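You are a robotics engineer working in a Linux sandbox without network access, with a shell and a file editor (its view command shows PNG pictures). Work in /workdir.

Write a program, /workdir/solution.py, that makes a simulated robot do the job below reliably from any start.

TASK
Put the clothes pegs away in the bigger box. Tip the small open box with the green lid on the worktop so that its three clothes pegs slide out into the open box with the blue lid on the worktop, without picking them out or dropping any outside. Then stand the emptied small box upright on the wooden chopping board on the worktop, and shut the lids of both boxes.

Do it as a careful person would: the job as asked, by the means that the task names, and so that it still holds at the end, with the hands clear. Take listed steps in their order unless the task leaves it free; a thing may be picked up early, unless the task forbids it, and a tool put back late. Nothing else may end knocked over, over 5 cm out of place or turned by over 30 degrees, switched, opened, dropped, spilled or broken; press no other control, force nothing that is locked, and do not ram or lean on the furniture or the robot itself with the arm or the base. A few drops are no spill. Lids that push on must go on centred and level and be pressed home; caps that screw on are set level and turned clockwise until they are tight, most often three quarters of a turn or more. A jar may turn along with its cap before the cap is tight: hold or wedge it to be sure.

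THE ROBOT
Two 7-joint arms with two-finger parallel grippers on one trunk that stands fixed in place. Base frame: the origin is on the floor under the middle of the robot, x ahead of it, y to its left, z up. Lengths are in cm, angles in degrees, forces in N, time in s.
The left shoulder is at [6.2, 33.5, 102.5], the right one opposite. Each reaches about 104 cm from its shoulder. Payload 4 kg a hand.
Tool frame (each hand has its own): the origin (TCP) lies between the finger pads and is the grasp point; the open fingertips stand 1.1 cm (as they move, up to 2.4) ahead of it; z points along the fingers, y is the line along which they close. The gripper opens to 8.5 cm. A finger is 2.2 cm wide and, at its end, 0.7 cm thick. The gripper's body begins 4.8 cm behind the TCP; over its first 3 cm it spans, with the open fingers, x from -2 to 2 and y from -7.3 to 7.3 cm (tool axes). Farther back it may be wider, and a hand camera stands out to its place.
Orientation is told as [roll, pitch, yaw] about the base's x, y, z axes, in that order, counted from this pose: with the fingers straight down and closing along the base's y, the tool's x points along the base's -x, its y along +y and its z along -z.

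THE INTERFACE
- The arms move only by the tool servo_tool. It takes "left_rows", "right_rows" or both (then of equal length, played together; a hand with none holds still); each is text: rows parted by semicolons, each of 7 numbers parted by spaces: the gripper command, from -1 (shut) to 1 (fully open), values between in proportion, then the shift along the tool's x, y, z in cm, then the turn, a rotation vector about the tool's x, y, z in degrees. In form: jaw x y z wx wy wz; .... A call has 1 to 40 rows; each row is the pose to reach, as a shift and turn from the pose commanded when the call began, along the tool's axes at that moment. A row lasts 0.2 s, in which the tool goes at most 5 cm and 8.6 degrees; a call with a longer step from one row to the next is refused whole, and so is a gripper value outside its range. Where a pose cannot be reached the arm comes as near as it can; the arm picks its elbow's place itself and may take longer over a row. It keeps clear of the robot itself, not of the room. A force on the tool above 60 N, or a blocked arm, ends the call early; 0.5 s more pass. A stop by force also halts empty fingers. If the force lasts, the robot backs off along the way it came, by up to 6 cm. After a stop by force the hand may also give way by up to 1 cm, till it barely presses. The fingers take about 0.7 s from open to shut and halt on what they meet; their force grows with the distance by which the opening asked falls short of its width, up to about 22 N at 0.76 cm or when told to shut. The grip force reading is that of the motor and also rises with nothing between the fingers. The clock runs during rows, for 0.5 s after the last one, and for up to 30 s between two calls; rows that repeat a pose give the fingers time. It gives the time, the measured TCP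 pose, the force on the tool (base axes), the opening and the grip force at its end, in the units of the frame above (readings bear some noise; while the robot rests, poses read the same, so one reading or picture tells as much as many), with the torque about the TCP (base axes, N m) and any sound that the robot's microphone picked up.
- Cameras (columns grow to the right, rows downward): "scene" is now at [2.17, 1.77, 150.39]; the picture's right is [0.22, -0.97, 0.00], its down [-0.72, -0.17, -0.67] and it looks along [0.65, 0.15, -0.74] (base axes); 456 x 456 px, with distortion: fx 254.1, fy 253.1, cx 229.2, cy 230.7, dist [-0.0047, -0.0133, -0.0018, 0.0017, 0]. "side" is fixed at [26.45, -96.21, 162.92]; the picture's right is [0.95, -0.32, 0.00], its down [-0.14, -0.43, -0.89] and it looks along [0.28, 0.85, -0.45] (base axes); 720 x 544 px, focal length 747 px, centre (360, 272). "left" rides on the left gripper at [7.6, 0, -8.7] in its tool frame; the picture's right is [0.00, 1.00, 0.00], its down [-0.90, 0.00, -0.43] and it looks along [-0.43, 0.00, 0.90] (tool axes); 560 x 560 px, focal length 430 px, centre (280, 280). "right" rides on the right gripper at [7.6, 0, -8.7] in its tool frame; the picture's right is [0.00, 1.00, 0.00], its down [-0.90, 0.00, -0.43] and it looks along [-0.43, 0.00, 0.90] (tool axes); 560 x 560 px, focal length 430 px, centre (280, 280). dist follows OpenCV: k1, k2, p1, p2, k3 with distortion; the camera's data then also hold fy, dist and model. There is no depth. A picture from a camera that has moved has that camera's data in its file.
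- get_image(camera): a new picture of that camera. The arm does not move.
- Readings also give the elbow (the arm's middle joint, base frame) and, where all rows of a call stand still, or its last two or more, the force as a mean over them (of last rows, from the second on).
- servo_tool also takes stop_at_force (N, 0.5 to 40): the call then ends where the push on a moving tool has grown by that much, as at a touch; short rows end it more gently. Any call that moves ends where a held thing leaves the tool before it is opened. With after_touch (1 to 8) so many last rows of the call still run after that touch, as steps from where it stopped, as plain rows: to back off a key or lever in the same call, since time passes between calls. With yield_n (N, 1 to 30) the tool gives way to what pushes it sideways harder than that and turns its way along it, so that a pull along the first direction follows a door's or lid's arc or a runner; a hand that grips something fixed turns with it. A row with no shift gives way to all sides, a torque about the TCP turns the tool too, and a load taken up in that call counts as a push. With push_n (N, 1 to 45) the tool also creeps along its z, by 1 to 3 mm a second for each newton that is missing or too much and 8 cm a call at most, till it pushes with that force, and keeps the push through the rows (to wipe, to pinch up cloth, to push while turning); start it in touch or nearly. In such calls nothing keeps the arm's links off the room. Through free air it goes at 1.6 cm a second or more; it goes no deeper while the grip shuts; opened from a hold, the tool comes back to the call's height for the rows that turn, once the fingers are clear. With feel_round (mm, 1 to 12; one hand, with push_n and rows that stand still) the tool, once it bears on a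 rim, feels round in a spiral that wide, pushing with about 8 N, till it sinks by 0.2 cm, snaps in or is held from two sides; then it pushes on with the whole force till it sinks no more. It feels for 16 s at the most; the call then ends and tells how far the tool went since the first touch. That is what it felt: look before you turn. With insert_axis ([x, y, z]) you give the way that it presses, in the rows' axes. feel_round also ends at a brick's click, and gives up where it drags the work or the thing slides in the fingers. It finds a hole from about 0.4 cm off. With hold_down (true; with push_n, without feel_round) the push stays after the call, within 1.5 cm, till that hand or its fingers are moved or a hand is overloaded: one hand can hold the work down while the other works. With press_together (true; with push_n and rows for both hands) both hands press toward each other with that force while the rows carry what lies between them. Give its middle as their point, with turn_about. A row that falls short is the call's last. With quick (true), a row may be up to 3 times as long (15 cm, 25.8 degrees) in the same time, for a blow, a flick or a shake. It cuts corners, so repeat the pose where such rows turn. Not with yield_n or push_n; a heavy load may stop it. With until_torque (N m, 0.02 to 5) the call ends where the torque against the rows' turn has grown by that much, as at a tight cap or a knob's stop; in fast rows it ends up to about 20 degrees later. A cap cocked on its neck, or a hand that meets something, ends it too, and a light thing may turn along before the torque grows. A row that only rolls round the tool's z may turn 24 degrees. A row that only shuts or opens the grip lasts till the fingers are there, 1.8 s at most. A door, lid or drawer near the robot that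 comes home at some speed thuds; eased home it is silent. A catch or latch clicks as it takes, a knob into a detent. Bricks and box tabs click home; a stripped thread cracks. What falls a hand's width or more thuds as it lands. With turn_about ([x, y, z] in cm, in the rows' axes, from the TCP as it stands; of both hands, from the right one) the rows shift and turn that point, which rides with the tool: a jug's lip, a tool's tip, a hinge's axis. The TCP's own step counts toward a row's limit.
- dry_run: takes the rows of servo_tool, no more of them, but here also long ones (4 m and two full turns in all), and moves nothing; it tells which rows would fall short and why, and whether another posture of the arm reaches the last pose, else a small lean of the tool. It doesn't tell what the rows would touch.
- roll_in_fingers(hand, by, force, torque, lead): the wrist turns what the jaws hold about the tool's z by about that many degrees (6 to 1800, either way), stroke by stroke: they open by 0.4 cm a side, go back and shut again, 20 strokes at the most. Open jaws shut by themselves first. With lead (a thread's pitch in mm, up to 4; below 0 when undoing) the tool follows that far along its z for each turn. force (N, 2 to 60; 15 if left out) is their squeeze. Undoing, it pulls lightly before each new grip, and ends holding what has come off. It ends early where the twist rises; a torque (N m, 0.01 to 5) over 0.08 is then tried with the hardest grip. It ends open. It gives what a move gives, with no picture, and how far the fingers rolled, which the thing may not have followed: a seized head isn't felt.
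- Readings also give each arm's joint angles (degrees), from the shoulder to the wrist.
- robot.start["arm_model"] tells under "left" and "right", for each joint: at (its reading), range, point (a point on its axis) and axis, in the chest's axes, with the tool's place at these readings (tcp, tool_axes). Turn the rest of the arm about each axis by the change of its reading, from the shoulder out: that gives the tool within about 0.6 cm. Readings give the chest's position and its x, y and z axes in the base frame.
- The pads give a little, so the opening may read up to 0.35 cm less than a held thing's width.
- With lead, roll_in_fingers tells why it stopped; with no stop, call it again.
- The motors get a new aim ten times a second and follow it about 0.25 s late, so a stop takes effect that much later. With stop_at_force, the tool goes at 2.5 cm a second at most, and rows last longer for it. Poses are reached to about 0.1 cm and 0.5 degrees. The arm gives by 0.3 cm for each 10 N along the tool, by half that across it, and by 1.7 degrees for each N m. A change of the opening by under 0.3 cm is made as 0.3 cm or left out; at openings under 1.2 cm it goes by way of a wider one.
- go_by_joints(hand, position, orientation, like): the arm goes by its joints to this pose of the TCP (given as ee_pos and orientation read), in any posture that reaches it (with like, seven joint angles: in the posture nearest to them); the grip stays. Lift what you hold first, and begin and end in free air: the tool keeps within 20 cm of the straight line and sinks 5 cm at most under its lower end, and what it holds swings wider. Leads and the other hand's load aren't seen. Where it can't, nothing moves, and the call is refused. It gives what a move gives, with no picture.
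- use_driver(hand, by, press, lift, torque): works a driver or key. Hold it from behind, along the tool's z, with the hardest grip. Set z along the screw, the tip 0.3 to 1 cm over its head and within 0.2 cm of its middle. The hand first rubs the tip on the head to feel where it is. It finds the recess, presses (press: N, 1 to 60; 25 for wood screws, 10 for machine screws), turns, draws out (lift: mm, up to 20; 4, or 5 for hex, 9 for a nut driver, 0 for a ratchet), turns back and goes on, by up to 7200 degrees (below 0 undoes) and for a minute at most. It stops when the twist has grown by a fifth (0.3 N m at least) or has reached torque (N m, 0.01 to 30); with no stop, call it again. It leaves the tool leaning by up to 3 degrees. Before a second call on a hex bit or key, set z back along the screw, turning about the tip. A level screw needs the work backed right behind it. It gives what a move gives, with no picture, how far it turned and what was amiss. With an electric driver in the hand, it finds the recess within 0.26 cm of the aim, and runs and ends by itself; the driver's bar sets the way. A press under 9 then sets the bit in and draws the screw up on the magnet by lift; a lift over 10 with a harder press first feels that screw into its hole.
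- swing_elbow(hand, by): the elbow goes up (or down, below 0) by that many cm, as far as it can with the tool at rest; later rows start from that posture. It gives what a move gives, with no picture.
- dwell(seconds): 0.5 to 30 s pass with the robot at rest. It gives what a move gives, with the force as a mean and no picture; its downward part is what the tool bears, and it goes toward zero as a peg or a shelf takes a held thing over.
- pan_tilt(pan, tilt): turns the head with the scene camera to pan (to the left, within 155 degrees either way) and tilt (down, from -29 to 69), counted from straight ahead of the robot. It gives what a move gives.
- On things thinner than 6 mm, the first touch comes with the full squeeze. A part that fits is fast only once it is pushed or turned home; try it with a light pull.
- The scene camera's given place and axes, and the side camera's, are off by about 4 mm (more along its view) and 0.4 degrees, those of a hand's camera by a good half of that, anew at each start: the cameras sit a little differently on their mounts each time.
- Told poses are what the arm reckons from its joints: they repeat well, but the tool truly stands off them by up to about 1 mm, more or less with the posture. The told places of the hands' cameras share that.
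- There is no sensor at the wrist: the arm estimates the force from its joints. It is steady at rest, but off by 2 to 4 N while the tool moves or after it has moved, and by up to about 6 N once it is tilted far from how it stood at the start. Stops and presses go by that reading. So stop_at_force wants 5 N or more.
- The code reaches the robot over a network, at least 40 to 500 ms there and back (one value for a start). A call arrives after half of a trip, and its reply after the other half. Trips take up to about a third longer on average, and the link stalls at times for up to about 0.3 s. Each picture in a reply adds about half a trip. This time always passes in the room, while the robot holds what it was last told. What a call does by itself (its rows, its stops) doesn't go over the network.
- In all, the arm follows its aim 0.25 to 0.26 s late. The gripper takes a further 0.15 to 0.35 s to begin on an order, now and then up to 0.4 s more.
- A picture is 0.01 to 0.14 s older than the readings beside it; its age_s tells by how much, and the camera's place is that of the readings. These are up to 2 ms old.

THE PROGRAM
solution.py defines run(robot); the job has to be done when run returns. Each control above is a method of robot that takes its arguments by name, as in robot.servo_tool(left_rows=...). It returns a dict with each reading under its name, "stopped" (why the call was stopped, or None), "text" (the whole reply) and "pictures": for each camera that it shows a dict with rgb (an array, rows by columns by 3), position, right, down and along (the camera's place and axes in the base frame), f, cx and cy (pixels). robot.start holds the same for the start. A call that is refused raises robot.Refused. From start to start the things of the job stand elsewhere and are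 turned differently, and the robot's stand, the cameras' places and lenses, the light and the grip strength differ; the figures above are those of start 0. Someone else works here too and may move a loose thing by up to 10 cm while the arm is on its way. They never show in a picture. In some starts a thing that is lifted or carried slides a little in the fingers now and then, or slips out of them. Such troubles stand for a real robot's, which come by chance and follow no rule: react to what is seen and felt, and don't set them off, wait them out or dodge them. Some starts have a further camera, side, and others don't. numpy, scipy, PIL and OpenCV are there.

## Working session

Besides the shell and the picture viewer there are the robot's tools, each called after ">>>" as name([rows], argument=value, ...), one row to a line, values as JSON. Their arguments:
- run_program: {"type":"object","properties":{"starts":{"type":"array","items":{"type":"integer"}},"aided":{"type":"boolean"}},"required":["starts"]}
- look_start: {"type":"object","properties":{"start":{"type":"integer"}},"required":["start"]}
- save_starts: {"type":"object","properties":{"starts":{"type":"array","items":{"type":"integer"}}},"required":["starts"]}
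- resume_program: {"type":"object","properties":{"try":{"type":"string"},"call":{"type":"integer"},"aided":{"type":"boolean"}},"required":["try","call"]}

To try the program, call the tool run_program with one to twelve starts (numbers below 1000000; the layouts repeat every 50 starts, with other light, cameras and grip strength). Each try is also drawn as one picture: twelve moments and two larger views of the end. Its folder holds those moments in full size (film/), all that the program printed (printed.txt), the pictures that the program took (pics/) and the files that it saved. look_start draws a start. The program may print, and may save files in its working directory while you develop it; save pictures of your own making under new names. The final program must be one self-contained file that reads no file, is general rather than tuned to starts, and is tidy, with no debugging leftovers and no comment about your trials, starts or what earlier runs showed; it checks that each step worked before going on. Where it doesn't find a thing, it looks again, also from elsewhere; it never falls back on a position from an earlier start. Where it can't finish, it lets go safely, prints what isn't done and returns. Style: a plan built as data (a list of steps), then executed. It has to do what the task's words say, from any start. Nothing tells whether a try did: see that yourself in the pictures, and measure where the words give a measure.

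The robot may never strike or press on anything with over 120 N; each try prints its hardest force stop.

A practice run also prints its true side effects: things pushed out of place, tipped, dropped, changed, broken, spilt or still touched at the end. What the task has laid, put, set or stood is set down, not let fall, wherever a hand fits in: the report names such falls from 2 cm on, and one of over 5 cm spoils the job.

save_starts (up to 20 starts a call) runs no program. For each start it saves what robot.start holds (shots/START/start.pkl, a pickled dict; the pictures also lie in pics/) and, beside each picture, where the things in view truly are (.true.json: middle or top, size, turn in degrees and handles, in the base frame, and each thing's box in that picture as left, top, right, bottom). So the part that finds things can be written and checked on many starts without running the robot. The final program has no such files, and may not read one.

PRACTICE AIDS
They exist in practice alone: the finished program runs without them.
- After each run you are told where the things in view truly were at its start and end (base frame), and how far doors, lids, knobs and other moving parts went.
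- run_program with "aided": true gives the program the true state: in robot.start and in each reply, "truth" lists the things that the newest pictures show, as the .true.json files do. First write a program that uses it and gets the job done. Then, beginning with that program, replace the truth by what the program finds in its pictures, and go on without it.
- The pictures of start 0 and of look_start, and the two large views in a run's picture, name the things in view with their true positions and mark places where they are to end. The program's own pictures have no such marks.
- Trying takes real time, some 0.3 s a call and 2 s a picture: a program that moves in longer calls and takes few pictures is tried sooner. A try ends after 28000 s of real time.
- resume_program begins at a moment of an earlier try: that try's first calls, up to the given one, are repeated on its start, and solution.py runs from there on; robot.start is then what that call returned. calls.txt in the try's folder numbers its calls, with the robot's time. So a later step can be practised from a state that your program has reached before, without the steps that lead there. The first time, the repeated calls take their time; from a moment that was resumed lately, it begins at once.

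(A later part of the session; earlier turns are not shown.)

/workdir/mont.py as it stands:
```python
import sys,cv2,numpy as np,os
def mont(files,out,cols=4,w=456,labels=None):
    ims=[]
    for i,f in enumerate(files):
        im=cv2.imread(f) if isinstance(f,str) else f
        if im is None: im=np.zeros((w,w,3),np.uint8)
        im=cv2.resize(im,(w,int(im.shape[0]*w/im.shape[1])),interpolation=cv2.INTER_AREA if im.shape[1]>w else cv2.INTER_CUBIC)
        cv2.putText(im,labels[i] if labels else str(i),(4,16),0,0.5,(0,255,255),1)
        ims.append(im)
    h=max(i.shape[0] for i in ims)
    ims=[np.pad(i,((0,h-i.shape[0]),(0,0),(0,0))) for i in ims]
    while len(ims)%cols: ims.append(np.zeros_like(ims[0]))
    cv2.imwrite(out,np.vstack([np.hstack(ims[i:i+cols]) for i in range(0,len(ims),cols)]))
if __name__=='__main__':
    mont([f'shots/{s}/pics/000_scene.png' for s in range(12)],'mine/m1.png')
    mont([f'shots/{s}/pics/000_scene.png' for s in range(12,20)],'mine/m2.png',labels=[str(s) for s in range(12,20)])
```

>>> run_program(starts=[150,151,152,153,154,155,156,157,158,159,160,161], aided=true)

```text
start 150: the program ran to its end; ended at 252 s after 167 calls; force stops 0; side effects: none; picture: runs/034_start150/film.png
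truly, at the start (base frame, cm): snack box middle [57.0, 5.0, 94.2], turned 0.0 degrees; lunch box middle [80.4, -10.3, 95.0], turned 156.0 degrees; clothes peg middle [57.0, 7.0, 92.9], turned 0.0 degrees; clothes peg middle [57.0, 5.0, 92.9], turned 0.0 degrees; clothes peg middle [57.0, 3.0, 92.9], turned 0.0 degrees; bamboo chopping board middle [59.8, 32.5, 92.6], turned -171.0 degrees; snack box lid middle [57.0, 10.9, 100.4], turned to 115.0 degrees (shut 0.0, open 115.0); lunch box lid middle [76.8, -18.2, 103.7], turned to 115.0 degrees (shut 0.0, open 115.0); clothes peg jaw middle [57.0, 7.0, 93.8], turned to -0.0 degrees (shut 0.0, open 13.0); clothes peg jaw middle [57.0, 5.0, 93.8], turned to -0.0 degrees (shut 0.0, open 13.0); clothes peg jaw middle [57.0, 3.0, 93.8], turned to -0.0 degrees (shut 0.0, open 13.0); sticky note middle [68.9, 1.5, 150.5], turned -90.0 degrees
truly, at the end (base frame, cm): snack box middle [60.4, 32.7, 95.5], turned 16.0 degrees; lunch box middle [80.4, -10.3, 95.0], turned 156.0 degrees; clothes peg middle [76.7, -12.8, 94.5], turned -24.0 degrees; clothes peg middle [78.0, -14.4, 93.5], turned -27.0 degrees; bamboo chopping board middle [59.8, 32.5, 92.6], turned -171.0 degrees; snack box lid middle [60.4, 32.6, 98.1], turned to -0.0 degrees (shut 0.0, open 115.0); lunch box lid middle [80.5, -10.2, 98.3], turned to -0.0 degrees (shut 0.0, open 115.0)
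truly, parts that move: snack box lid turns from 0 (shut) to 115 (open) degrees: 115 at the start, -0 to 115 on the way, -0 at the end; lunch box lid turns from 0 (shut) to 115 (open) degrees: 115 at the start, -0 to 115 on the way, -0 at the end; clothes peg jaw turns from 0 (shut) to 13 (open) degrees: -0 at the start, -0 to -0 on the way, -0 at the end; clothes peg jaw turns from 0 (shut) to 13 (open) degrees: -0 at the start, -0 to -0 on the way, -0 at the end; clothes peg jaw turns from 0 (shut) to 13 (open) degrees: -0 at the start, -0 to -0 on the way, -0 at the end; food box cupboard drawer slides from 0 (shut) to 410 (open) mm: 0 at the start, 0 to 0 on the way, 0 at the end; bowl cupboard drawer slides from 0 (shut) to 410 (open) mm: 0 at the start, 0 to 0 on the way, 0 at the end; clothes peg jaw turns from 0 (shut) to 13 (open) degrees: -0 at the start, -0 to -0 on the way, -0 at the end
The pegs are in the lunch box, the small box stands on the board and both lids are shut.
pegs in 3 out 0

start 151: the program ran to its end; ended at 311 s after 199 calls; force stops 0; side effects: none; picture: runs/034_start151/film.png
truly, at the start (base frame, cm): snack box middle [47.0, 5.0, 94.2], turned 0.0 degrees; lunch box middle [50.5, -18.3, 95.0], turned 166.0 degrees; clothes peg middle [47.0, 7.0, 92.9], turned 0.0 degrees; clothes peg middle [47.0, 5.0, 92.9], turned 0.0 degrees; clothes peg middle [47.0, 3.0, 92.9], turned 0.0 degrees; bamboo chopping board middle [50.3, 44.0, 92.6], turned -109.0 degrees; snack box lid middle [47.0, 10.9, 100.4], turned to 115.0 degrees (shut 0.0, open 115.0); lunch box lid middle [48.3, -26.7, 103.7], turned to 115.0 degrees (shut 0.0, open 115.0); clothes peg jaw middle [47.0, 7.0, 93.8], turned to -0.0 degrees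 (shut 0.0, open 13.0); clothes peg jaw middle [47.0, 5.0, 93.8], turned to -0.0 degrees (shut 0.0, open 13.0); clothes peg jaw middle [47.0, 3.0, 93.8], turned to -0.0 degrees (shut 0.0, open 13.0); sticky note middle [59.0, 1.5, 150.5], turned -90.0 degrees
truly, at the end (base frame, cm): snack box middle [50.2, 45.4, 95.5], turned -106.0 degrees; lunch box middle [50.6, -18.2, 95.0], turned 166.0 degrees; clothes peg middle [52.6, -16.4, 93.5], turned 170.0 degrees; bamboo chopping board middle [50.3, 44.0, 92.6], turned -109.0 degrees; snack box lid middle [50.1, 45.4, 98.1], turned to -0.0 degrees (shut 0.0, open 115.0); lunch box lid middle [50.6, -18.1, 98.3], turned to -0.0 degrees (shut 0.0, open 115.0); red checked tea towel middle [55.8, -58.2, 136.2], its own corners [[55.0, -53.6, 121.7], [54.4, -62.2, 120.7], [56.2, -63.0, 121.2], [55.8, -54.2, 120.5]], 6% lying open; sticky note middle [59.0, 1.5, 150.5], turned -90.0 degrees
truly, parts that move: snack box lid turns from 0 (shut) to 115 (open) degrees: 115 at the start, -0 to 115 on the way, -0 at the end; lunch box lid turns from 0 (shut) to 115 (open) degrees: 115 at the start, -0 to 115 on the way, -0 at the end; clothes peg jaw turns from 0 (shut) to 13 (open) degrees: -0 at the start, -0 to -0 on the way, -0 at the end; clothes peg jaw turns from 0 (shut) to 13 (open) degrees: -0 at the start, -0 to -0 on the way, -0 at the end; clothes peg jaw turns from 0 (shut) to 13 (open) degrees: -0 at the start, -0 to -0 on the way, -0 at the end; food box cupboard drawer slides from 0 (shut) to 410 (open) mm: 0 at the start, 0 to 0 on the way, 0 at the end; bowl cupboard drawer slides from 0 (shut) to 410 (open) mm: 0 at the start, 0 to 0 on the way, 0 at the end; clothes peg jaw turns from 0 (shut) to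 13 (open) degrees: -0 at the start, -0 to -0 on the way, -0 at the end
The pegs are in the lunch box, the small box stands on the board and both lids are shut.
pegs in 3 out 0

start 152: the program ran to its end; ended at 311 s after 191 calls; force stops 0; side effects: none; picture: runs/034_start152/film.png
truly, at the start (base frame, cm): snack box middle [47.0, -5.0, 94.2], turned 0.0 degrees; lunch box middle [71.6, -24.7, 95.0], turned -168.0 degrees; clothes peg middle [47.0, -3.0, 92.9], turned 0.0 degrees; clothes peg middle [47.0, -5.0, 92.9], turned 0.0 degrees; clothes peg middle [47.0, -7.0, 92.9], turned 0.0 degrees; bamboo chopping board middle [51.1, 42.7, 92.6], turned 1.0 degrees; snack box lid middle [47.0, 0.9, 100.4], turned to 115.0 degrees (shut 0.0, open 115.0); lunch box lid middle [73.4, -33.2, 103.7], turned to 115.0 degrees (shut 0.0, open 115.0); clothes peg jaw middle [47.0, -3.0, 93.8], turned to -0.0 degrees (shut 0.0, open 13.0); clothes peg jaw middle [47.0, -5.0, 93.8], turned to -0.0 degrees (shut 0.0, open 13.0); clothes peg jaw middle [47.0, -7.0, 93.8], turned to -0.0 degrees (shut 0.0, open 13.0); sticky note middle [58.9, -8.5, 150.5], turned -90.0 degrees
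truly, at the end (base frame, cm): snack box middle [50.9, 42.7, 95.5], turned -47.0 degrees; lunch box middle [71.6, -24.6, 95.0], turned -168.0 degrees; clothes peg middle [64.8, -27.7, 92.9], turned -74.0 degrees; clothes peg middle [67.1, -25.5, 92.9], turned -50.0 degrees; clothes peg middle [71.7, -23.9, 93.5], turned -37.0 degrees; bamboo chopping board middle [51.1, 42.7, 92.6], turned 2.0 degrees; snack box lid middle [50.8, 42.6, 98.1], turned to -0.0 degrees (shut 0.0, open 115.0); lunch box lid middle [71.6, -24.5, 98.3], turned to -0.0 degrees (shut 0.0, open 115.0); red checked tea towel middle [55.8, -68.2, 136.2], its own corners [[55.0, -63.6, 121.7], [54.4, -72.2, 120.7], [56.2, -73.0, 121.2], [55.8, -64.2, 120.5]], 6% lying open; sticky note middle [58.9, -8.5, 150.5], turned -90.0 degrees
truly, parts that move: snack box lid turns from 0 (shut) to 115 (open) degrees: 115 at the start, -0 to 115 on the way, -0 at the end; lunch box lid turns from 0 (shut) to 115 (open) degrees: 115 at the start, -0 to 115 on the way, -0 at the end; clothes peg jaw turns from 0 (shut) to 13 (open) degrees: -0 at the start, -0 to -0 on the way, -0 at the end; clothes peg jaw turns from 0 (shut) to 13 (open) degrees: -0 at the start, -0 to -0 on the way, -0 at the end; clothes peg jaw turns from 0 (shut) to 13 (open) degrees: -0 at the start, -0 to -0 on the way, -0 at the end; lid turns from 0 (shut) to 82 (open) degrees: -0 at the start, -0 to -0 on the way, -0 at the end; bowl cupboard drawer slides from 0 (shut) to 410 (open) mm: 0 at the start, 0 to 0 on the way, 0 at the end; food box cupboard drawer slides from 0 (shut) to 410 (open) mm: 0 at the start, 0 to 0 on the way, 0 at the end
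The pegs are in the lunch box, the small box stands on the board and both lids are shut.
pegs in 3 out 0

start 153: the program ran to its end; ended at 267 s after 190 calls; force stops 0; side effects: none; picture: runs/034_start153/film.png
truly, at the start (base frame, cm): snack box middle [47.0, 0.0, 94.2], turned 0.0 degrees; lunch box middle [67.7, -16.0, 95.0], turned 56.0 degrees; clothes peg middle [47.0, 2.0, 92.9], turned 0.0 degrees; clothes peg middle [47.0, 0.0, 92.9], turned 0.0 degrees; clothes peg middle [47.0, -2.0, 92.9], turned 0.0 degrees; bamboo chopping board middle [43.7, 40.7, 92.6], turned -90.0 degrees; snack box lid middle [47.0, 5.9, 100.4], turned to 115.0 degrees (shut 0.0, open 115.0); lunch box lid middle [60.5, -11.2, 103.7], turned to 115.0 degrees (shut 0.0, open 115.0); clothes peg jaw middle [47.0, 2.0, 93.8], turned to -0.0 degrees (shut 0.0, open 13.0); clothes peg jaw middle [47.0, 0.0, 93.8], turned to -0.0 degrees (shut 0.0, open 13.0); clothes peg jaw middle [47.0, -2.0, 93.8], turned to -0.0 degrees (shut 0.0, open 13.0); sticky note middle [59.0, -3.5, 150.5], turned -90.0 degrees
truly, at the end (base frame, cm): snack box middle [43.8, 40.7, 95.5], turned 45.0 degrees; lunch box middle [67.8, -16.0, 95.0], turned 56.0 degrees; clothes peg middle [70.1, -20.8, 92.9], turned 47.0 degrees; clothes peg middle [67.2, -17.6, 93.5], turned 52.0 degrees; clothes peg middle [65.1, -17.5, 92.9], turned 58.0 degrees; bamboo chopping board middle [43.7, 40.7, 92.6], turned -90.0 degrees; snack box lid middle [43.9, 40.6, 98.1], turned to -0.0 degrees (shut 0.0, open 115.0); lunch box lid middle [67.9, -16.1, 98.3], turned to -0.0 degrees (shut 0.0, open 115.0); red checked tea towel middle [55.8, -63.2, 136.2], its own corners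 [[55.0, -58.6, 121.7], [54.4, -67.2, 120.7], [56.2, -68.0, 121.2], [55.8, -59.2, 120.5]], 6% lying open; sticky note middle [59.0, -3.5, 150.5], turned -90.0 degrees
truly, parts that move: snack box lid turns from 0 (shut) to 115 (open) degrees: 115 at the start, -0 to 115 on the way, -0 at the end; lunch box lid turns from 0 (shut) to 115 (open) degrees: 115 at the start, -0 to 115 on the way, -0 at the end; clothes peg jaw turns from 0 (shut) to 13 (open) degrees: -0 at the start, -0 to -0 on the way, -0 at the end; clothes peg jaw turns from 0 (shut) to 13 (open) degrees: -0 at the start, -0 to -0 on the way, -0 at the end; clothes peg jaw turns from 0 (shut) to 13 (open) degrees: -0 at the start, -0 to -0 on the way, -0 at the end; bowl cupboard drawer slides from 0 (shut) to 410 (open) mm: 0 at the start, 0 to 0 on the way, 0 at the end; food box cupboard drawer slides from 0 (shut) to 410 (open) mm: 0 at the start, 0 to 0 on the way, 0 at the end; clothes peg jaw turns from 0 (shut) to 13 (open) degrees: -0 at the start, -0 to -0 on the way, -0 at the end
The pegs are in the lunch box, the small box stands on the board and both lids are shut.
pegs in 3 out 0

start 154: the program ran to its end; ended at 287 s after 183 calls; force stops 0; side effects: none; picture: runs/034_start154/film.png
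truly, at the start (base frame, cm): snack box middle [52.0, 0.0, 94.2], turned 0.0 degrees; lunch box middle [68.2, -17.7, 95.0], turned 59.0 degrees; clothes peg middle [52.0, 2.0, 92.9], turned 0.0 degrees; clothes peg middle [52.0, 0.0, 92.9], turned 0.0 degrees; clothes peg middle [52.0, -2.0, 92.9], turned 0.0 degrees; bamboo chopping board middle [55.2, 43.5, 92.6], turned -27.0 degrees; snack box lid middle [52.0, 5.9, 100.4], turned to 115.0 degrees (shut 0.0, open 115.0); lunch box lid middle [60.8, -13.2, 103.7], turned to 115.0 degrees (shut 0.0, open 115.0); clothes peg jaw middle [52.0, 2.0, 93.8], turned to -0.0 degrees (shut 0.0, open 13.0); clothes peg jaw middle [52.0, 0.0, 93.8], turned to -0.0 degrees (shut 0.0, open 13.0); clothes peg jaw middle [52.0, -2.0, 93.8], turned to -0.0 degrees (shut 0.0, open 13.0); sticky note middle [63.9, -3.5, 150.5], turned -90.0 degrees
truly, at the end (base frame, cm): snack box middle [54.4, 43.4, 95.5], turned 29.0 degrees; lunch box middle [68.3, -17.8, 95.0], turned 59.0 degrees; clothes peg middle [71.7, -20.8, 93.9], turned 59.0 degrees; clothes peg middle [70.5, -20.5, 92.9], turned 61.0 degrees; clothes peg middle [69.1, -19.4, 92.9], turned 59.0 degrees; bamboo chopping board middle [55.2, 43.5, 92.6], turned -27.0 degrees; snack box lid middle [54.5, 43.3, 98.1], turned to -0.0 degrees (shut 0.0, open 115.0); lunch box lid middle [68.4, -17.8, 98.3], turned to -0.0 degrees (shut 0.0, open 115.0); sticky note middle [63.9, -3.5, 150.5], turned -90.0 degrees
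truly, parts that move: snack box lid turns from 0 (shut) to 115 (open) degrees: 115 at the start, -0 to 115 on the way, -0 at the end; lunch box lid turns from 0 (shut) to 115 (open) degrees: 115 at the start, -0 to 115 on the way, -0 at the end; clothes peg jaw turns from 0 (shut) to 13 (open) degrees: -0 at the start, -0 to -0 on the way, -0 at the end; clothes peg jaw turns from 0 (shut) to 13 (open) degrees: -0 at the start, -0 to -0 on the way, -0 at the end; clothes peg jaw turns from 0 (shut) to 13 (open) degrees: -0 at the start, -0 to -0 on the way, -0 at the end; clothes peg jaw turns from 0 (shut) to 13 (open) degrees: -0 at the start, -0 to -0 on the way, -0 at the end; food box cupboard drawer slides from 0 (shut) to 410 (open) mm: 0 at the start, 0 to 0 on the way, 0 at the end; bowl cupboard drawer slides from 0 (shut) to 410 (open) mm: 0 at the start, 0 to 0 on the way, 0 at the end
The pegs are in the lunch box, the small box stands on the board and both lids are shut.
pegs in 3 out 0

start 155: the program ran to its end; ended at 324 s after 196 calls; force stops 0; side effects: none; picture: runs/034_start155/film.png
truly, at the start (base frame, cm): snack box middle [52.0, -5.0, 94.2], turned 0.0 degrees; lunch box middle [43.9, -23.1, 95.0], turned 67.0 degrees; clothes peg middle [52.0, -3.0, 92.9], turned 0.0 degrees; clothes peg middle [52.0, -5.0, 92.9], turned 0.0 degrees; clothes peg middle [52.0, -7.0, 92.9], turned 0.0 degrees; bamboo chopping board middle [57.2, 25.7, 92.6], turned 6.0 degrees; snack box lid middle [52.0, 0.9, 100.4], turned to 115.0 degrees (shut 0.0, open 115.0); lunch box lid middle [35.9, -19.7, 103.7], turned to 115.0 degrees (shut 0.0, open 115.0); clothes peg jaw middle [52.0, -7.0, 93.8], turned to -0.0 degrees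 (shut 0.0, open 13.0); clothes peg jaw middle [52.0, -5.0, 93.8], turned to -0.0 degrees (shut 0.0, open 13.0); clothes peg jaw middle [52.0, -3.0, 93.8], turned to -0.0 degrees (shut 0.0, open 13.0); sticky note middle [64.0, -8.5, 150.5], turned -90.0 degrees
truly, at the end (base frame, cm): snack box middle [57.0, 25.3, 95.5], turned 28.0 degrees; lunch box middle [43.9, -23.1, 95.0], turned 67.0 degrees; clothes peg middle [48.3, -25.5, 93.5], turned 65.0 degrees; clothes peg middle [47.1, -25.5, 93.5], turned 65.0 degrees; clothes peg middle [45.8, -25.3, 93.5], turned 65.0 degrees; bamboo chopping board middle [57.2, 25.7, 92.6], turned 6.0 degrees; snack box lid middle [57.1, 25.2, 98.1], turned to -0.0 degrees (shut 0.0, open 115.0); lunch box lid middle [44.1, -23.2, 98.3], turned to -0.0 degrees (shut 0.0, open 115.0); sticky note middle [64.0, -8.5, 150.5], turned -90.0 degrees; clothes peg jaw middle [45.8, -25.3, 92.6], turned to -0.0 degrees (shut 0.0, open 13.0); clothes peg jaw middle [47.1, -25.5, 92.6], turned to -0.0 degrees (shut 0.0, open 13.0); clothes peg jaw middle [48.3, -25.5, 92.6], turned to -0.0 degrees (shut 0.0, open 13.0)
truly, parts that move: snack box lid turns from 0 (shut) to 115 (open) degrees: 115 at the start, -0 to 115 on the way, -0 at the end; lunch box lid turns from 0 (shut) to 115 (open) degrees: 115 at the start, -0 to 115 on the way, -0 at the end; clothes peg jaw turns from 0 (shut) to 13 (open) degrees: -0 at the start, -0 to -0 on the way, -0 at the end; clothes peg jaw turns from 0 (shut) to 13 (open) degrees: -0 at the start, -0 to -0 on the way, -0 at the end; clothes peg jaw turns from 0 (shut) to 13 (open) degrees: -0 at the start, -0 to -0 on the way, -0 at the end; food box cupboard drawer slides from 0 (shut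) to 410 (open) mm: 0 at the start, 0 to 0 on the way, 0 at the end; bowl cupboard drawer slides from 0 (shut) to 410 (open) mm: 0 at the start, 0 to 0 on the way, 0 at the end; clothes peg jaw turns from 0 (shut) to 13 (open) degrees: -0 at the start, -0 to -0 on the way, -0 at the end
The pegs are in the lunch box, the small box stands on the board and both lids are shut.
pegs in 3 out 0

start 156: the program ran to its end; ended at 230 s after 174 calls; force stops 0; side effects: none; picture: runs/034_start156/film.png
truly, at the start (base frame, cm): snack box middle [52.0, 0.0, 94.2], turned 0.0 degrees; lunch box middle [77.6, -18.8, 95.0], turned 149.0 degrees; clothes peg middle [52.0, 2.0, 92.9], turned 0.0 degrees; clothes peg middle [52.0, 0.0, 92.9], turned 0.0 degrees; clothes peg middle [52.0, -2.0, 92.9], turned 0.0 degrees; bamboo chopping board middle [54.3, 39.8, 92.6], turned -120.0 degrees; snack box lid middle [52.0, 5.9, 100.4], turned to 115.0 degrees (shut 0.0, open 115.0); lunch box lid middle [73.1, -26.2, 103.7], turned to 115.0 degrees (shut 0.0, open 115.0); clothes peg jaw middle [52.0, 2.0, 93.8], turned to -0.0 degrees (shut 0.0, open 13.0); clothes peg jaw middle [52.0, 0.0, 93.8], turned to -0.0 degrees (shut 0.0, open 13.0); sticky note middle [64.0, -3.5, 150.5], turned -90.0 degrees; clothes peg jaw middle [52.0, -2.0, 93.8], turned to -0.0 degrees (shut 0.0, open 13.0)
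truly, at the end (base frame, cm): snack box middle [54.0, 39.3, 95.5], turned 31.0 degrees; lunch box middle [77.7, -18.8, 95.0], turned 149.0 degrees; clothes peg middle [77.2, -22.6, 92.9], turned -8.0 degrees; clothes peg middle [76.8, -21.2, 93.8], turned -36.0 degrees; clothes peg middle [78.0, -18.7, 93.5], turned -26.0 degrees; bamboo chopping board middle [54.3, 39.8, 92.6], turned -120.0 degrees; snack box lid middle [54.1, 39.2, 98.1], turned to -0.0 degrees (shut 0.0, open 115.0); lunch box lid middle [77.8, -18.7, 98.3], turned to -0.0 degrees (shut 0.0, open 115.0); sticky note middle [64.0, -3.5, 150.5], turned -90.0 degrees
truly, parts that move: snack box lid turns from 0 (shut) to 115 (open) degrees: 115 at the start, -0 to 115 on the way, -0 at the end; lunch box lid turns from 0 (shut) to 115 (open) degrees: 115 at the start, -0 to 115 on the way, -0 at the end; clothes peg jaw turns from 0 (shut) to 13 (open) degrees: -0 at the start, -0 to -0 on the way, -0 at the end; clothes peg jaw turns from 0 (shut) to 13 (open) degrees: -0 at the start, -0 to -0 on the way, -0 at the end; clothes peg jaw turns from 0 (shut) to 13 (open) degrees: -0 at the start, -0 to -0 on the way, -0 at the end; clothes peg jaw turns from 0 (shut) to 13 (open) degrees: -0 at the start, -0 to -0 on the way, -0 at the end; food box cupboard drawer slides from 0 (shut) to 410 (open) mm: 0 at the start, 0 to 0 on the way, 0 at the end; bowl cupboard drawer slides from 0 (shut) to 410 (open) mm: 0 at the start, 0 to 0 on the way, 0 at the end
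The pegs are in the lunch box, the small box stands on the board and both lids are shut.
pegs in 3 out 0

start 157: the program ran to its end; ended at 236 s after 187 calls; force stops 0; side effects: none; picture: runs/034_start157/film.png
truly, at the start (base frame, cm): snack box middle [52.0, -5.0, 94.2], turned 0.0 degrees; lunch box middle [72.2, -21.8, 95.0], turned 155.0 degrees; clothes peg middle [52.0, -3.0, 92.9], turned 0.0 degrees; clothes peg middle [52.0, -5.0, 92.9], turned 0.0 degrees; clothes peg middle [52.0, -7.0, 92.9], turned 0.0 degrees; bamboo chopping board middle [59.4, 42.5, 92.6], turned -7.0 degrees; snack box lid middle [52.0, 0.9, 100.4], turned to 115.0 degrees (shut 0.0, open 115.0); lunch box lid middle [68.5, -29.7, 103.7], turned to 115.0 degrees (shut 0.0, open 115.0); clothes peg jaw middle [52.0, -3.0, 93.8], turned to -0.0 degrees (shut 0.0, open 13.0); clothes peg jaw middle [52.0, -7.0, 93.8], turned to -0.0 degrees (shut 0.0, open 13.0); clothes peg jaw middle [52.0, -5.0, 93.8], turned to -0.0 degrees (shut 0.0, open 13.0); sticky note middle [63.9, -8.5, 150.5], turned -90.0 degrees
truly, at the end (base frame, cm): snack box middle [60.1, 42.1, 95.5], turned 58.0 degrees; lunch box middle [72.3, -21.8, 95.0], turned 155.0 degrees; clothes peg middle [70.2, -26.4, 92.9], turned -25.0 degrees; clothes peg middle [71.2, -24.3, 92.9], turned -26.0 degrees; clothes peg middle [72.0, -22.9, 92.9], turned -26.0 degrees; bamboo chopping board middle [59.4, 42.5, 92.6], turned -7.0 degrees; snack box lid middle [60.3, 42.0, 98.1], turned to -0.0 degrees (shut 0.0, open 115.0); lunch box lid middle [72.4, -21.6, 98.3], turned to -0.0 degrees (shut 0.0, open 115.0); red checked tea towel middle [60.8, -68.2, 136.2], its own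 corners [[60.0, -63.6, 121.7], [59.4, -72.2, 120.7], [61.2, -73.0, 121.2], [60.8, -64.2, 120.5]], 6% lying open; sticky note middle [63.9, -8.5, 150.5], turned -90.0 degrees
truly, parts that move: snack box lid turns from 0 (shut) to 115 (open) degrees: 115 at the start, -0 to 115 on the way, -0 at the end; lunch box lid turns from 0 (shut) to 115 (open) degrees: 115 at the start, -0 to 115 on the way, -0 at the end; clothes peg jaw turns from 0 (shut) to 13 (open) degrees: -0 at the start, -0 to -0 on the way, -0 at the end; clothes peg jaw turns from 0 (shut) to 13 (open) degrees: -0 at the start, -0 to -0 on the way, -0 at the end; clothes peg jaw turns from 0 (shut) to 13 (open) degrees: -0 at the start, -0 to -0 on the way, -0 at the end; lid turns from 0 (shut) to 82 (open) degrees: -0 at the start, -0 to -0 on the way, -0 at the end; bowl cupboard drawer slides from 0 (shut) to 410 (open) mm: 0 at the start, 0 to 0 on the way, 0 at the end; food box cupboard drawer slides from 0 (shut) to 410 (open) mm: 0 at the start, 0 to 0 on the way, 0 at the end
The pegs are in the lunch box, the small box stands on the board and both lids are shut.
pegs in 3 out 0

start 158: the program ran to its end; ended at 323 s after 195 calls; force stops 0; side effects: none; picture: runs/034_start158/film.png
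truly, at the start (base frame, cm): snack box middle [52.0, 0.0, 94.2], turned 0.0 degrees; lunch box middle [59.4, -31.1, 95.0], turned 146.0 degrees; clothes peg middle [52.0, 2.0, 92.9], turned 0.0 degrees; clothes peg middle [52.0, 0.0, 92.9], turned 0.0 degrees; clothes peg middle [52.0, -2.0, 92.9], turned 0.0 degrees; bamboo chopping board middle [54.9, 37.9, 92.6], turned 161.0 degrees; snack box lid middle [52.0, 5.9, 100.4], turned to 115.0 degrees (shut 0.0, open 115.0); lunch box lid middle [54.5, -38.3, 103.7], turned to 115.0 degrees (shut 0.0, open 115.0); clothes peg jaw middle [52.0, 2.0, 93.8], turned to -0.0 degrees (shut 0.0, open 13.0); clothes peg jaw middle [52.0, 0.0, 93.8], turned to -0.0 degrees (shut 0.0, open 13.0); clothes peg jaw middle [52.0, -2.0, 93.8], turned to -0.0 degrees (shut 0.0, open 13.0)
truly, at the end (base frame, cm): snack box middle [54.6, 37.4, 95.5], turned -120.0 degrees; lunch box middle [59.5, -31.0, 95.0], turned 146.0 degrees; clothes peg middle [59.9, -25.8, 92.9], turned 152.0 degrees; clothes peg middle [59.0, -27.2, 93.5], turned 153.0 degrees; clothes peg middle [57.7, -29.0, 92.9], turned 147.0 degrees; bamboo chopping board middle [54.9, 37.9, 92.6], turned 161.0 degrees; snack box lid middle [54.4, 37.4, 98.1], turned to -0.0 degrees (shut 0.0, open 115.0); lunch box lid middle [59.6, -30.9, 98.3], turned to -0.0 degrees (shut 0.0, open 115.0); clothes peg jaw middle [57.2, -29.7, 92.9], turned to -0.0 degrees (shut 0.0, open 13.0)
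truly, parts that move: snack box lid turns from 0 (shut) to 115 (open) degrees: 115 at the start, -0 to 115 on the way, -0 at the end; lunch box lid turns from 0 (shut) to 115 (open) degrees: 115 at the start, -0 to 115 on the way, -0 at the end; clothes peg jaw turns from 0 (shut) to 13 (open) degrees: -0 at the start, -0 to -0 on the way, -0 at the end; clothes peg jaw turns from 0 (shut) to 13 (open) degrees: -0 at the start, -0 to -0 on the way, -0 at the end; clothes peg jaw turns from 0 (shut) to 13 (open) degrees: -0 at the start, -0 to -0 on the way, -0 at the end; food box cupboard drawer slides from 0 (shut) to 410 (open) mm: 0 at the start, 0 to 0 on the way, 0 at the end; bowl cupboard drawer slides from 0 (shut) to 410 (open) mm: 0 at the start, 0 to 0 on the way, 0 at the end; clothes peg jaw turns from 0 (shut) to 13 (open) degrees: -0 at the start, -0 to -0 on the way, -0 at the end
The pegs are in the lunch box, the small box stands on the board and both lids are shut.
pegs in 3 out 0

start 159: the program ran to its end; ended at 314 s after 176 calls; force stops 0; side effects: none; picture: runs/034_start159/film.png
truly, at the start (base frame, cm): snack box middle [52.0, 5.0, 94.2], turned 0.0 degrees; lunch box middle [66.1, -17.5, 95.0], turned -11.0 degrees; clothes peg middle [52.0, 7.0, 92.9], turned 0.0 degrees; clothes peg middle [52.0, 5.0, 92.9], turned 0.0 degrees; clothes peg middle [52.0, 3.0, 92.9], turned 0.0 degrees; bamboo chopping board middle [58.7, 34.2, 92.6], turned -169.0 degrees; snack box lid middle [52.0, 10.9, 100.4], turned to 115.0 degrees (shut 0.0, open 115.0); lunch box lid middle [67.8, -9.0, 103.7], turned to 115.0 degrees (shut 0.0, open 115.0); clothes peg jaw middle [52.0, 7.0, 93.8], turned to -0.0 degrees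 (shut 0.0, open 13.0); clothes peg jaw middle [52.0, 5.0, 93.8], turned to -0.0 degrees (shut 0.0, open 13.0); clothes peg jaw middle [52.0, 3.0, 93.8], turned to -0.0 degrees (shut 0.0, open 13.0); sticky note middle [63.9, 1.5, 150.5], turned -90.0 degrees
truly, at the end (base frame, cm): snack box middle [58.7, 34.2, 95.5], turned 47.0 degrees; lunch box middle [66.1, -17.5, 95.0], turned -11.0 degrees; clothes peg middle [65.7, -21.4, 92.9], turned -8.0 degrees; clothes peg middle [66.0, -19.7, 92.9], turned -10.0 degrees; clothes peg middle [65.9, -17.8, 92.9], turned -9.0 degrees; bamboo chopping board middle [58.7, 34.2, 92.6], turned -169.0 degrees; snack box lid middle [58.8, 34.1, 98.1], turned to -0.0 degrees (shut 0.0, open 115.0); lunch box lid middle [66.1, -17.7, 98.3], turned to -0.0 degrees (shut 0.0, open 115.0)
truly, parts that move: snack box lid turns from 0 (shut) to 115 (open) degrees: 115 at the start, -0 to 115 on the way, -0 at the end; lunch box lid turns from 0 (shut) to 115 (open) degrees: 115 at the start, -0 to 115 on the way, -0 at the end; clothes peg jaw turns from 0 (shut) to 13 (open) degrees: -0 at the start, -0 to -0 on the way, -0 at the end; clothes peg jaw turns from 0 (shut) to 13 (open) degrees: -0 at the start, -0 to -0 on the way, -0 at the end; clothes peg jaw turns from 0 (shut) to 13 (open) degrees: -0 at the start, -0 to -0 on the way, -0 at the end; front right hob knob turns from 0 (shut) to 240 (open) degrees: -0 at the start, -0 to -0 on the way, -0 at the end; bowl cupboard drawer slides from 0 (shut) to 410 (open) mm: 0 at the start, 0 to 0 on the way, 0 at the end; food box cupboard drawer slides from 0 (shut) to 410 (open) mm: 0 at the start, 0 to 0 on the way, 0 at the end
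The pegs are in the lunch box, the small box stands on the board and both lids are shut.
pegs in 3 out 0

start 160: the program ran to its end; ended at 277 s after 203 calls; force stops 0; side effects: none; picture: runs/034_start160/film.png
truly, at the start (base frame, cm): snack box middle [47.0, 0.0, 94.2], turned 0.0 degrees; lunch box middle [45.8, -26.3, 95.0], turned 131.0 degrees; clothes peg middle [47.0, 2.0, 92.9], turned 0.0 degrees; clothes peg middle [47.0, 0.0, 92.9], turned 0.0 degrees; clothes peg middle [47.0, -2.0, 92.9], turned 0.0 degrees; bamboo chopping board middle [54.6, 37.0, 92.6], turned -105.0 degrees; snack box lid middle [47.0, 5.9, 100.4], turned to 115.0 degrees (shut 0.0, open 115.0); lunch box lid middle [39.2, -32.0, 103.7], turned to 115.0 degrees (shut 0.0, open 115.0); clothes peg jaw middle [47.0, 2.0, 93.8], turned to -0.0 degrees (shut 0.0, open 13.0); clothes peg jaw middle [47.0, 0.0, 93.8], turned to -0.0 degrees (shut 0.0, open 13.0); clothes peg jaw middle [47.0, -2.0, 93.8], turned to -0.0 degrees (shut 0.0, open 13.0); sticky note middle [58.9, -3.5, 150.5], turned -90.0 degrees
truly, at the end (base frame, cm): snack box middle [54.4, 37.6, 95.5], turned -120.0 degrees; lunch box middle [45.8, -26.3, 95.0], turned 131.0 degrees; clothes peg middle [49.0, -22.9, 92.9], turned 126.0 degrees; clothes peg middle [44.4, -23.4, 93.7], turned -154.0 degrees; bamboo chopping board middle [54.6, 37.0, 92.6], turned -105.0 degrees; snack box lid middle [54.2, 37.7, 98.1], turned to -0.0 degrees (shut 0.0, open 115.0); lunch box lid middle [46.0, -26.2, 98.3], turned to -0.0 degrees (shut 0.0, open 115.0); red checked tea towel middle [55.8, -63.2, 136.2], its own corners [[55.0, -58.6, 121.7], [54.4, -67.2, 120.7], [56.2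, -68.0, 121.2], [55.8, -59.2, 120.5]], 6% lying open; sticky note middle [58.9, -3.5, 150.5], turned -90.0 degrees
truly, parts that move: snack box lid turns from 0 (shut) to 115 (open) degrees: 115 at the start, -0 to 115 on the way, -0 at the end; lunch box lid turns from 0 (shut) to 115 (open) degrees: 115 at the start, -0 to 115 on the way, -0 at the end; clothes peg jaw turns from 0 (shut) to 13 (open) degrees: -0 at the start, -0 to -0 on the way, -0 at the end; clothes peg jaw turns from 0 (shut) to 13 (open) degrees: -0 at the start, -0 to -0 on the way, -0 at the end; clothes peg jaw turns from 0 (shut) to 13 (open) degrees: -0 at the start, -0 to -0 on the way, -0 at the end; food box cupboard drawer slides from 0 (shut) to 410 (open) mm: 0 at the start, 0 to 0 on the way, 0 at the end; bowl cupboard drawer slides from 0 (shut) to 410 (open) mm: 0 at the start, 0 to 0 on the way, 0 at the end; clothes peg jaw turns from 0 (shut) to 13 (open) degrees: -0 at the start, -0 to -0 on the way, -0 at the end
The pegs are in the lunch box, the small box stands on the board and both lids are shut.
pegs in 3 out 0

start 161: the program ran to its end; ended at 317 s after 190 calls; force stops 0; side effects: none; picture: runs/034_start161/film.png
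truly, at the start (base frame, cm): snack box middle [47.0, 0.0, 94.2], turned 0.0 degrees; lunch box middle [70.4, -20.9, 95.0], turned -170.0 degrees; clothes peg middle [47.0, 2.0, 92.9], turned 0.0 degrees; clothes peg middle [47.0, 0.0, 92.9], turned 0.0 degrees; clothes peg middle [47.0, -2.0, 92.9], turned 0.0 degrees; bamboo chopping board middle [46.8, 31.0, 92.6], turned -97.0 degrees; snack box lid middle [47.0, 5.9, 100.4], turned to 115.0 degrees (shut 0.0, open 115.0); lunch box lid middle [71.9, -29.5, 103.7], turned to 115.0 degrees (shut 0.0, open 115.0); clothes peg jaw middle [47.0, 2.0, 93.8], turned to -0.0 degrees (shut 0.0, open 13.0); clothes peg jaw middle [47.0, 0.0, 93.8], turned to -0.0 degrees (shut 0.0, open 13.0); clothes peg jaw middle [47.0, -2.0, 93.8], turned to -0.0 degrees (shut 0.0, open 13.0); sticky note middle [58.9, -3.5, 150.5], turned -90.0 degrees
truly, at the end (base frame, cm): snack box middle [47.4, 29.6, 95.5], turned 58.0 degrees; lunch box middle [70.4, -20.8, 95.0], turned -170.0 degrees; clothes peg middle [67.6, -23.5, 93.5], turned -57.0 degrees; clothes peg middle [68.8, -22.7, 93.5], turned -57.0 degrees; clothes peg middle [70.0, -21.8, 93.5], turned -54.0 degrees; bamboo chopping board middle [46.8, 31.0, 92.6], turned -97.0 degrees; snack box lid middle [47.5, 29.6, 98.1], turned to -0.0 degrees (shut 0.0, open 115.0); lunch box lid middle [70.4, -20.7, 98.3], turned to -0.0 degrees (shut 0.0, open 115.0); red checked tea towel middle [55.8, -63.2, 136.2], its own corners [[55.0, -58.6, 121.7], [54.4, -67.2, 120.7], [56.2, -68.0, 121.2], [55.8, -59.2, 120.5]], 6% lying open; sticky note middle [58.9, -3.5, 150.5], turned -90.0 degrees
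truly, parts that move: snack box lid turns from 0 (shut) to 115 (open) degrees: 115 at the start, -0 to 115 on the way, -0 at the end; lunch box lid turns from 0 (shut) to 115 (open) degrees: 115 at the start, -0 to 115 on the way, -0 at the end; clothes peg jaw turns from 0 (shut) to 13 (open) degrees: -0 at the start, -0 to -0 on the way, -0 at the end; clothes peg jaw turns from 0 (shut) to 13 (open) degrees: -0 at the start, -0 to -0 on the way, -0 at the end; clothes peg jaw turns from 0 (shut) to 13 (open) degrees: -0 at the start, -0 to -0 on the way, -0 at the end; lid turns from 0 (shut) to 82 (open) degrees: -0 at the start, -0 to -0 on the way, -0 at the end; bowl cupboard drawer slides from 0 (shut) to 410 (open) mm: 0 at the start, 0 to 0 on the way, 0 at the end; switch turns from 0 (shut) to 14 (open) degrees: 0 at the start, 0 to 0 on the way, 0 at the end
The pegs are in the lunch box, the small box stands on the board and both lids are shut.
pegs in 3 out 0
```

```bash
cd /workdir; for d in runs/034*; do echo -n "$(basename $d): nofit $(grep -ac NOFIT $d/log.txt)/$(grep -ac ' grip \[' $d/log.txt) at "; grep -a NOFIT $d/log.txt | cut -c2-4 | tr '\n' ' '; grep -a 'STEP tip\|STEP stand' $d/log.txt | cut -c1-4,13-23| tr '\n' ' '; echo; done; python3 summ.py 034 | grep -v NOFIT | grep -E '\?\?|!!' | cut -c1-140
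```

```text
034_start150: nofit 0/8 at [ 28 STEP tip t [ 51 STEP stand 
034_start151: nofit 1/8 at  92 [ 58 STEP tip t [ 81 STEP stand 
034_start152: nofit 0/8 at [ 28 STEP tip t [ 59 STEP stand 
034_start153: nofit 0/8 at [ 29 STEP tip t [ 67 STEP stand 
034_start154: nofit 0/8 at [ 30 STEP tip t [ 63 STEP stand 
034_start155: nofit 0/8 at [ 52 STEP tip t [ 81 STEP stand 
034_start156: nofit 0/8 at [ 29 STEP tip t [ 52 STEP stand 
034_start157: nofit 0/8 at [ 28 STEP tip t [ 59 STEP stand 
034_start158: nofit 0/8 at [ 56 STEP tip t [ 79 STEP stand 
034_start159: nofit 0/8 at [ 28 STEP tip t [ 51 STEP stand 
034_start160: nofit 0/8 at [ 57 STEP tip t [ 89 STEP stand 
034_start161: nofit 0/8 at [ 29 STEP tip t [ 61 STEP stand 
   ??[190] locate True small [44.7 41.4 93.3] 45.2 lid 0.7 ERR [0.9 0.7] 0.2 lid 0.7 tilt 0 2.0s
   ??[119] locate True small [54.7 39.8 93.3] 29.7 lid 35.1 ERR [0.7 0.5] -1.3 lid -0.6 tilt 0 3.8s
   ??[125] locate True small [53.9 36.9 93.3] -120.0 lid 114.2 ERR [-0.4 -0.8] -0.0 lid -0.7 tilt 0 0.3s
   ??[130] locate True small [53.7 36.5 93.3] -119.9 lid 114.3 ERR [-0.6 -1.2] 0.1 lid -0.6 tilt 0 0.4s
   ??[144] locate True small [52.9 38.2 93.3] -119.2 lid 44.0 ERR [-1.5 0.6] 0.8 lid 9.7 tilt 0 2.0s
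```

```bash
cd /workdir; grep -a -B1 -A1 NOFIT runs/034_start151/log.txt runs/033_start15/log.txt runs/033_start4/log.txt | grep -a "pic\| grip" | cut -c1-110; grep -a "carry reach" runs/034_start151/log.txt runs/033_start15/log.txt runs/033_start4/log.txt runs/033_start3/log.txt | cut -c1-120; python3 t18.py 034_start151:92:-1 034_start151:87:-1 2>&1 | tail -5
```

```text
runs/034_start151/log.txt-[ 92  161.2]    pic 52 left
runs/034_start151/log.txt-[ 92  161.2]   grip [-0.   0.  -0.3] [0.2 0.5 0. ] [ 0.   0.2 -0.1] pegs [[52.5, -16
runs/033_start15/log.txt-[ 92  165.4]    pic 46 left
runs/033_start15/log.txt-[ 92  165.4]   grip [ 0. -0. -0.] [ 0.2 -0.7 -0. ] [ 0.1 -0.1  0. ] pegs [[80.2, -19.
runs/033_start15/log.txt-[114  201.5]    pic 57 left
runs/033_start15/log.txt-[114  201.5]   grip [-0.  -0.  -0.2] [-0.1  0.  -0. ] [ 0.1  0.3 -0.1] pegs [[76.5, -
runs/033_start4/log.txt-[ 34   57.7]    pic 15 right
runs/033_start4/log.txt-[ 34   57.7]   grip [ 0. -0. -0.] [ 0. -0. -0.] [ 1.4 -0.   3.9] pegs [[51.2, 0.9, 95.
runs/033_start4/log.txt-[ 35   57.7]    pic 16 right
runs/033_start4/log.txt-[ 35   57.7]   grip [ 0. -0. -0.] [ 0. -0. -0.] [ 1.4 -0.   3.9] pegs [[51.2, 0.9, 95.
runs/033_start4/log.txt-[108  167.1]    pic 57 right
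runs/033_start4/log.txt-[108  167.1]   grip [-0.1 -0.   0.1] [ 0.1  0.6 -0. ] [-0.2 -0.1  0.1] pegs [[72.8, -2
runs/034_start151/log.txt:[ 60  126.8]   carry reach over the lunch box c4.8 (-1, -10, 12, 2.6) 1.1s
runs/033_start15/log.txt:[ 72  149.6]   carry reach over the lunch box c5.6 (1, -30, 4, 2.6) 0.2s
runs/033_start4/log.txt:[ 66  116.1]   carry reach over the lunch box c7.9 (1, 50, 4, 2.4) 0.3s
runs/033_start3/log.txt:[ 67  102.4]   carry reach over the lunch box c11.2 (1, 40, 4, 1.7) 0.8s
Traceback (most recent call last):
  File "/workdir/t18.py", line 6, in <module>
    A=arms(c);h=[h for h in HANDS if 7.3<c['w'][h[0]]<8.3][0];n=[n for n,cam in c['pics'] if cam==h][-1]
                                                                ~~~~~~~~~~~~~~~~~~~~~~~~~~~~~~~~~~~~^^^^
IndexError: list index out of range
```

```bash
cd /workdir; cat t10.py | head -30; ls runs/034_start151/pics | grep left.png | tr '\n' ' '; sed -n '88,95p' runs/034_start151/calls.txt
```

```text
"""t10.py RUNDIR call x y z yaw lid kind : the look that ends at this call"""
from tf import *
from mont import mont
def case_at(d,call):
    s=int(d.split('start')[-1]);st=pickle.load(open(f'/workdir/shots/{s%50}/start.pkl','rb'))
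    q={h[0]:np.array(st[h+'_joint angles']) for h in HANDS};w={'l':8.5,'r':8.5};pics=[]
    names=sorted(glob.glob(d+'/pics/*.png'))
    names=[x.split('/')[-1][:-4].split('_') for x in names];names=[(int(a),b) for a,b in names if int(a)]
    for l in open(d+'/log.txt',errors='replace'):
        if int(l[1:4])>call: break
        b=l[13:].strip()
        if b.startswith('joints') and 'REF' not in b: q[b[7]]=arr(re.findall(r'\[(.*?)\]',b)[1]);pics=[]
        elif b.startswith('servo') and 'REF' not in b:
            q[b[6]]=arr(re.findall(r'\[(.*?)\]',b)[3]);w[b[6]]=float(re.search(r' w (\S+)',b).group(1));pics=[]
        elif b.startswith('pic'):
            n,c=names[int(b.split()[1])-1];pics=[p for p in pics if p[1]!=c]+[(n,c)]
        elif b.startswith('board'): m=re.match(r'board \[(.*?)\] (\S+)',b);edge=Room(float(b.split()[-1]),spot_pose([*arr(m[1]),92,float(m[2])]))
    return dict(dir=d,start=st,q=q,w=w,pics=pics,edge=edge)
if __name__=='__main__':
  ims=[];lab=[]
  for call in map(int,sys.argv[2].split(',')):
    c=case_at('/workdir/runs/'+sys.argv[1],call);x,y,z,yaw,lid=map(float,sys.argv[3:8])
    t=replace({'s':SMALL_BOX,'l':LUNCH_BOX}[sys.argv[8]],pose=spot_pose([x,y,z,yaw]),lid=lid)
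    V=views(c);f=fit_standing(V,t,0.4,4.0);print(call,err(f.box,t),round(f.support),round(f.shown,2),round(f.missing,2),'found',err(find_box(V,t,(WORKTOP,BOARD_TOP),LID_ANGLES,c['edge']),t))
    for v in V:
        g=fit_standing([v],t,0.4,1.0);print('     ',round(g.support),round(g.shown,2),round(g.missing,2),np.round(v.tint,2).tolist(),end='')
        im=v.rgb[:,:,::-1].astype(np.uint8).copy();ev=v.evidence[t.colour]
        e=np.stack([127+127*ev]*3,-1).astype(np.uint8);e[v.hidden>0,0]=255
        c0,ins=v.project(t.position[None]+[0,0,6]);
        if not ins[0]: continue
000_left.png 010_left.png 021_left.png 026_left.png 039_left.png 059_left.png 064_left.png 069_left.png 070_left.png 076_left.png 078_left.png 082_left.png 084_left.png 088_left.png 090_left.png 094_left.png 097_left.png 099_left.png 104_left.png 106_left.png 114_left.png 119_left.png 137_left.png 142_left.png 158_left.png 165_left.png 170_left.png 175_left.png 183_left.png 187_left.png 194_left.png 199_left.png 204_left.png 214_left.png 218_left.png 88 161.3 s get_image
89 161.4 s get_image
90 161.6 s get_image
91 161.7 s get_image
92 162.3 s get_image
93 164.2 s servo_tool
94 166.7 s servo_tool
95 168.3 s servo_tool
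```

```bash
cd /workdir; python3 t18.py 034_start151:92:-1 033_start15:92:1 033_start15:114:1 033_start4:108:1 033_start3:73:1 033_start3:99:1 2>&1 | tail -6
```

```text
034_start151:92:-1 [-0.2 -0.   0.1] [-0.   2.3 -0. ] 115.0 2
033_start15:92:1 [1.1 0.  1.2] [-0.6  2.  -0. ] 114.9 16
033_start15:114:1 [ 0.7 -0.  -0.4] [ -0.3 -13.6   0. ] 115.0 3
033_start4:108:1 [ 0.8 -0.  -0.4] [ -0.4 -14.7   0. ] 115.0 2
033_start3:73:1 [0.  0.  0.1] [-0.5  0.6 -0. ] 113.9 9
033_start3:99:1 [0.1 0.  0.3] [-0.7  1.6 -0. ] 113.6 20
```

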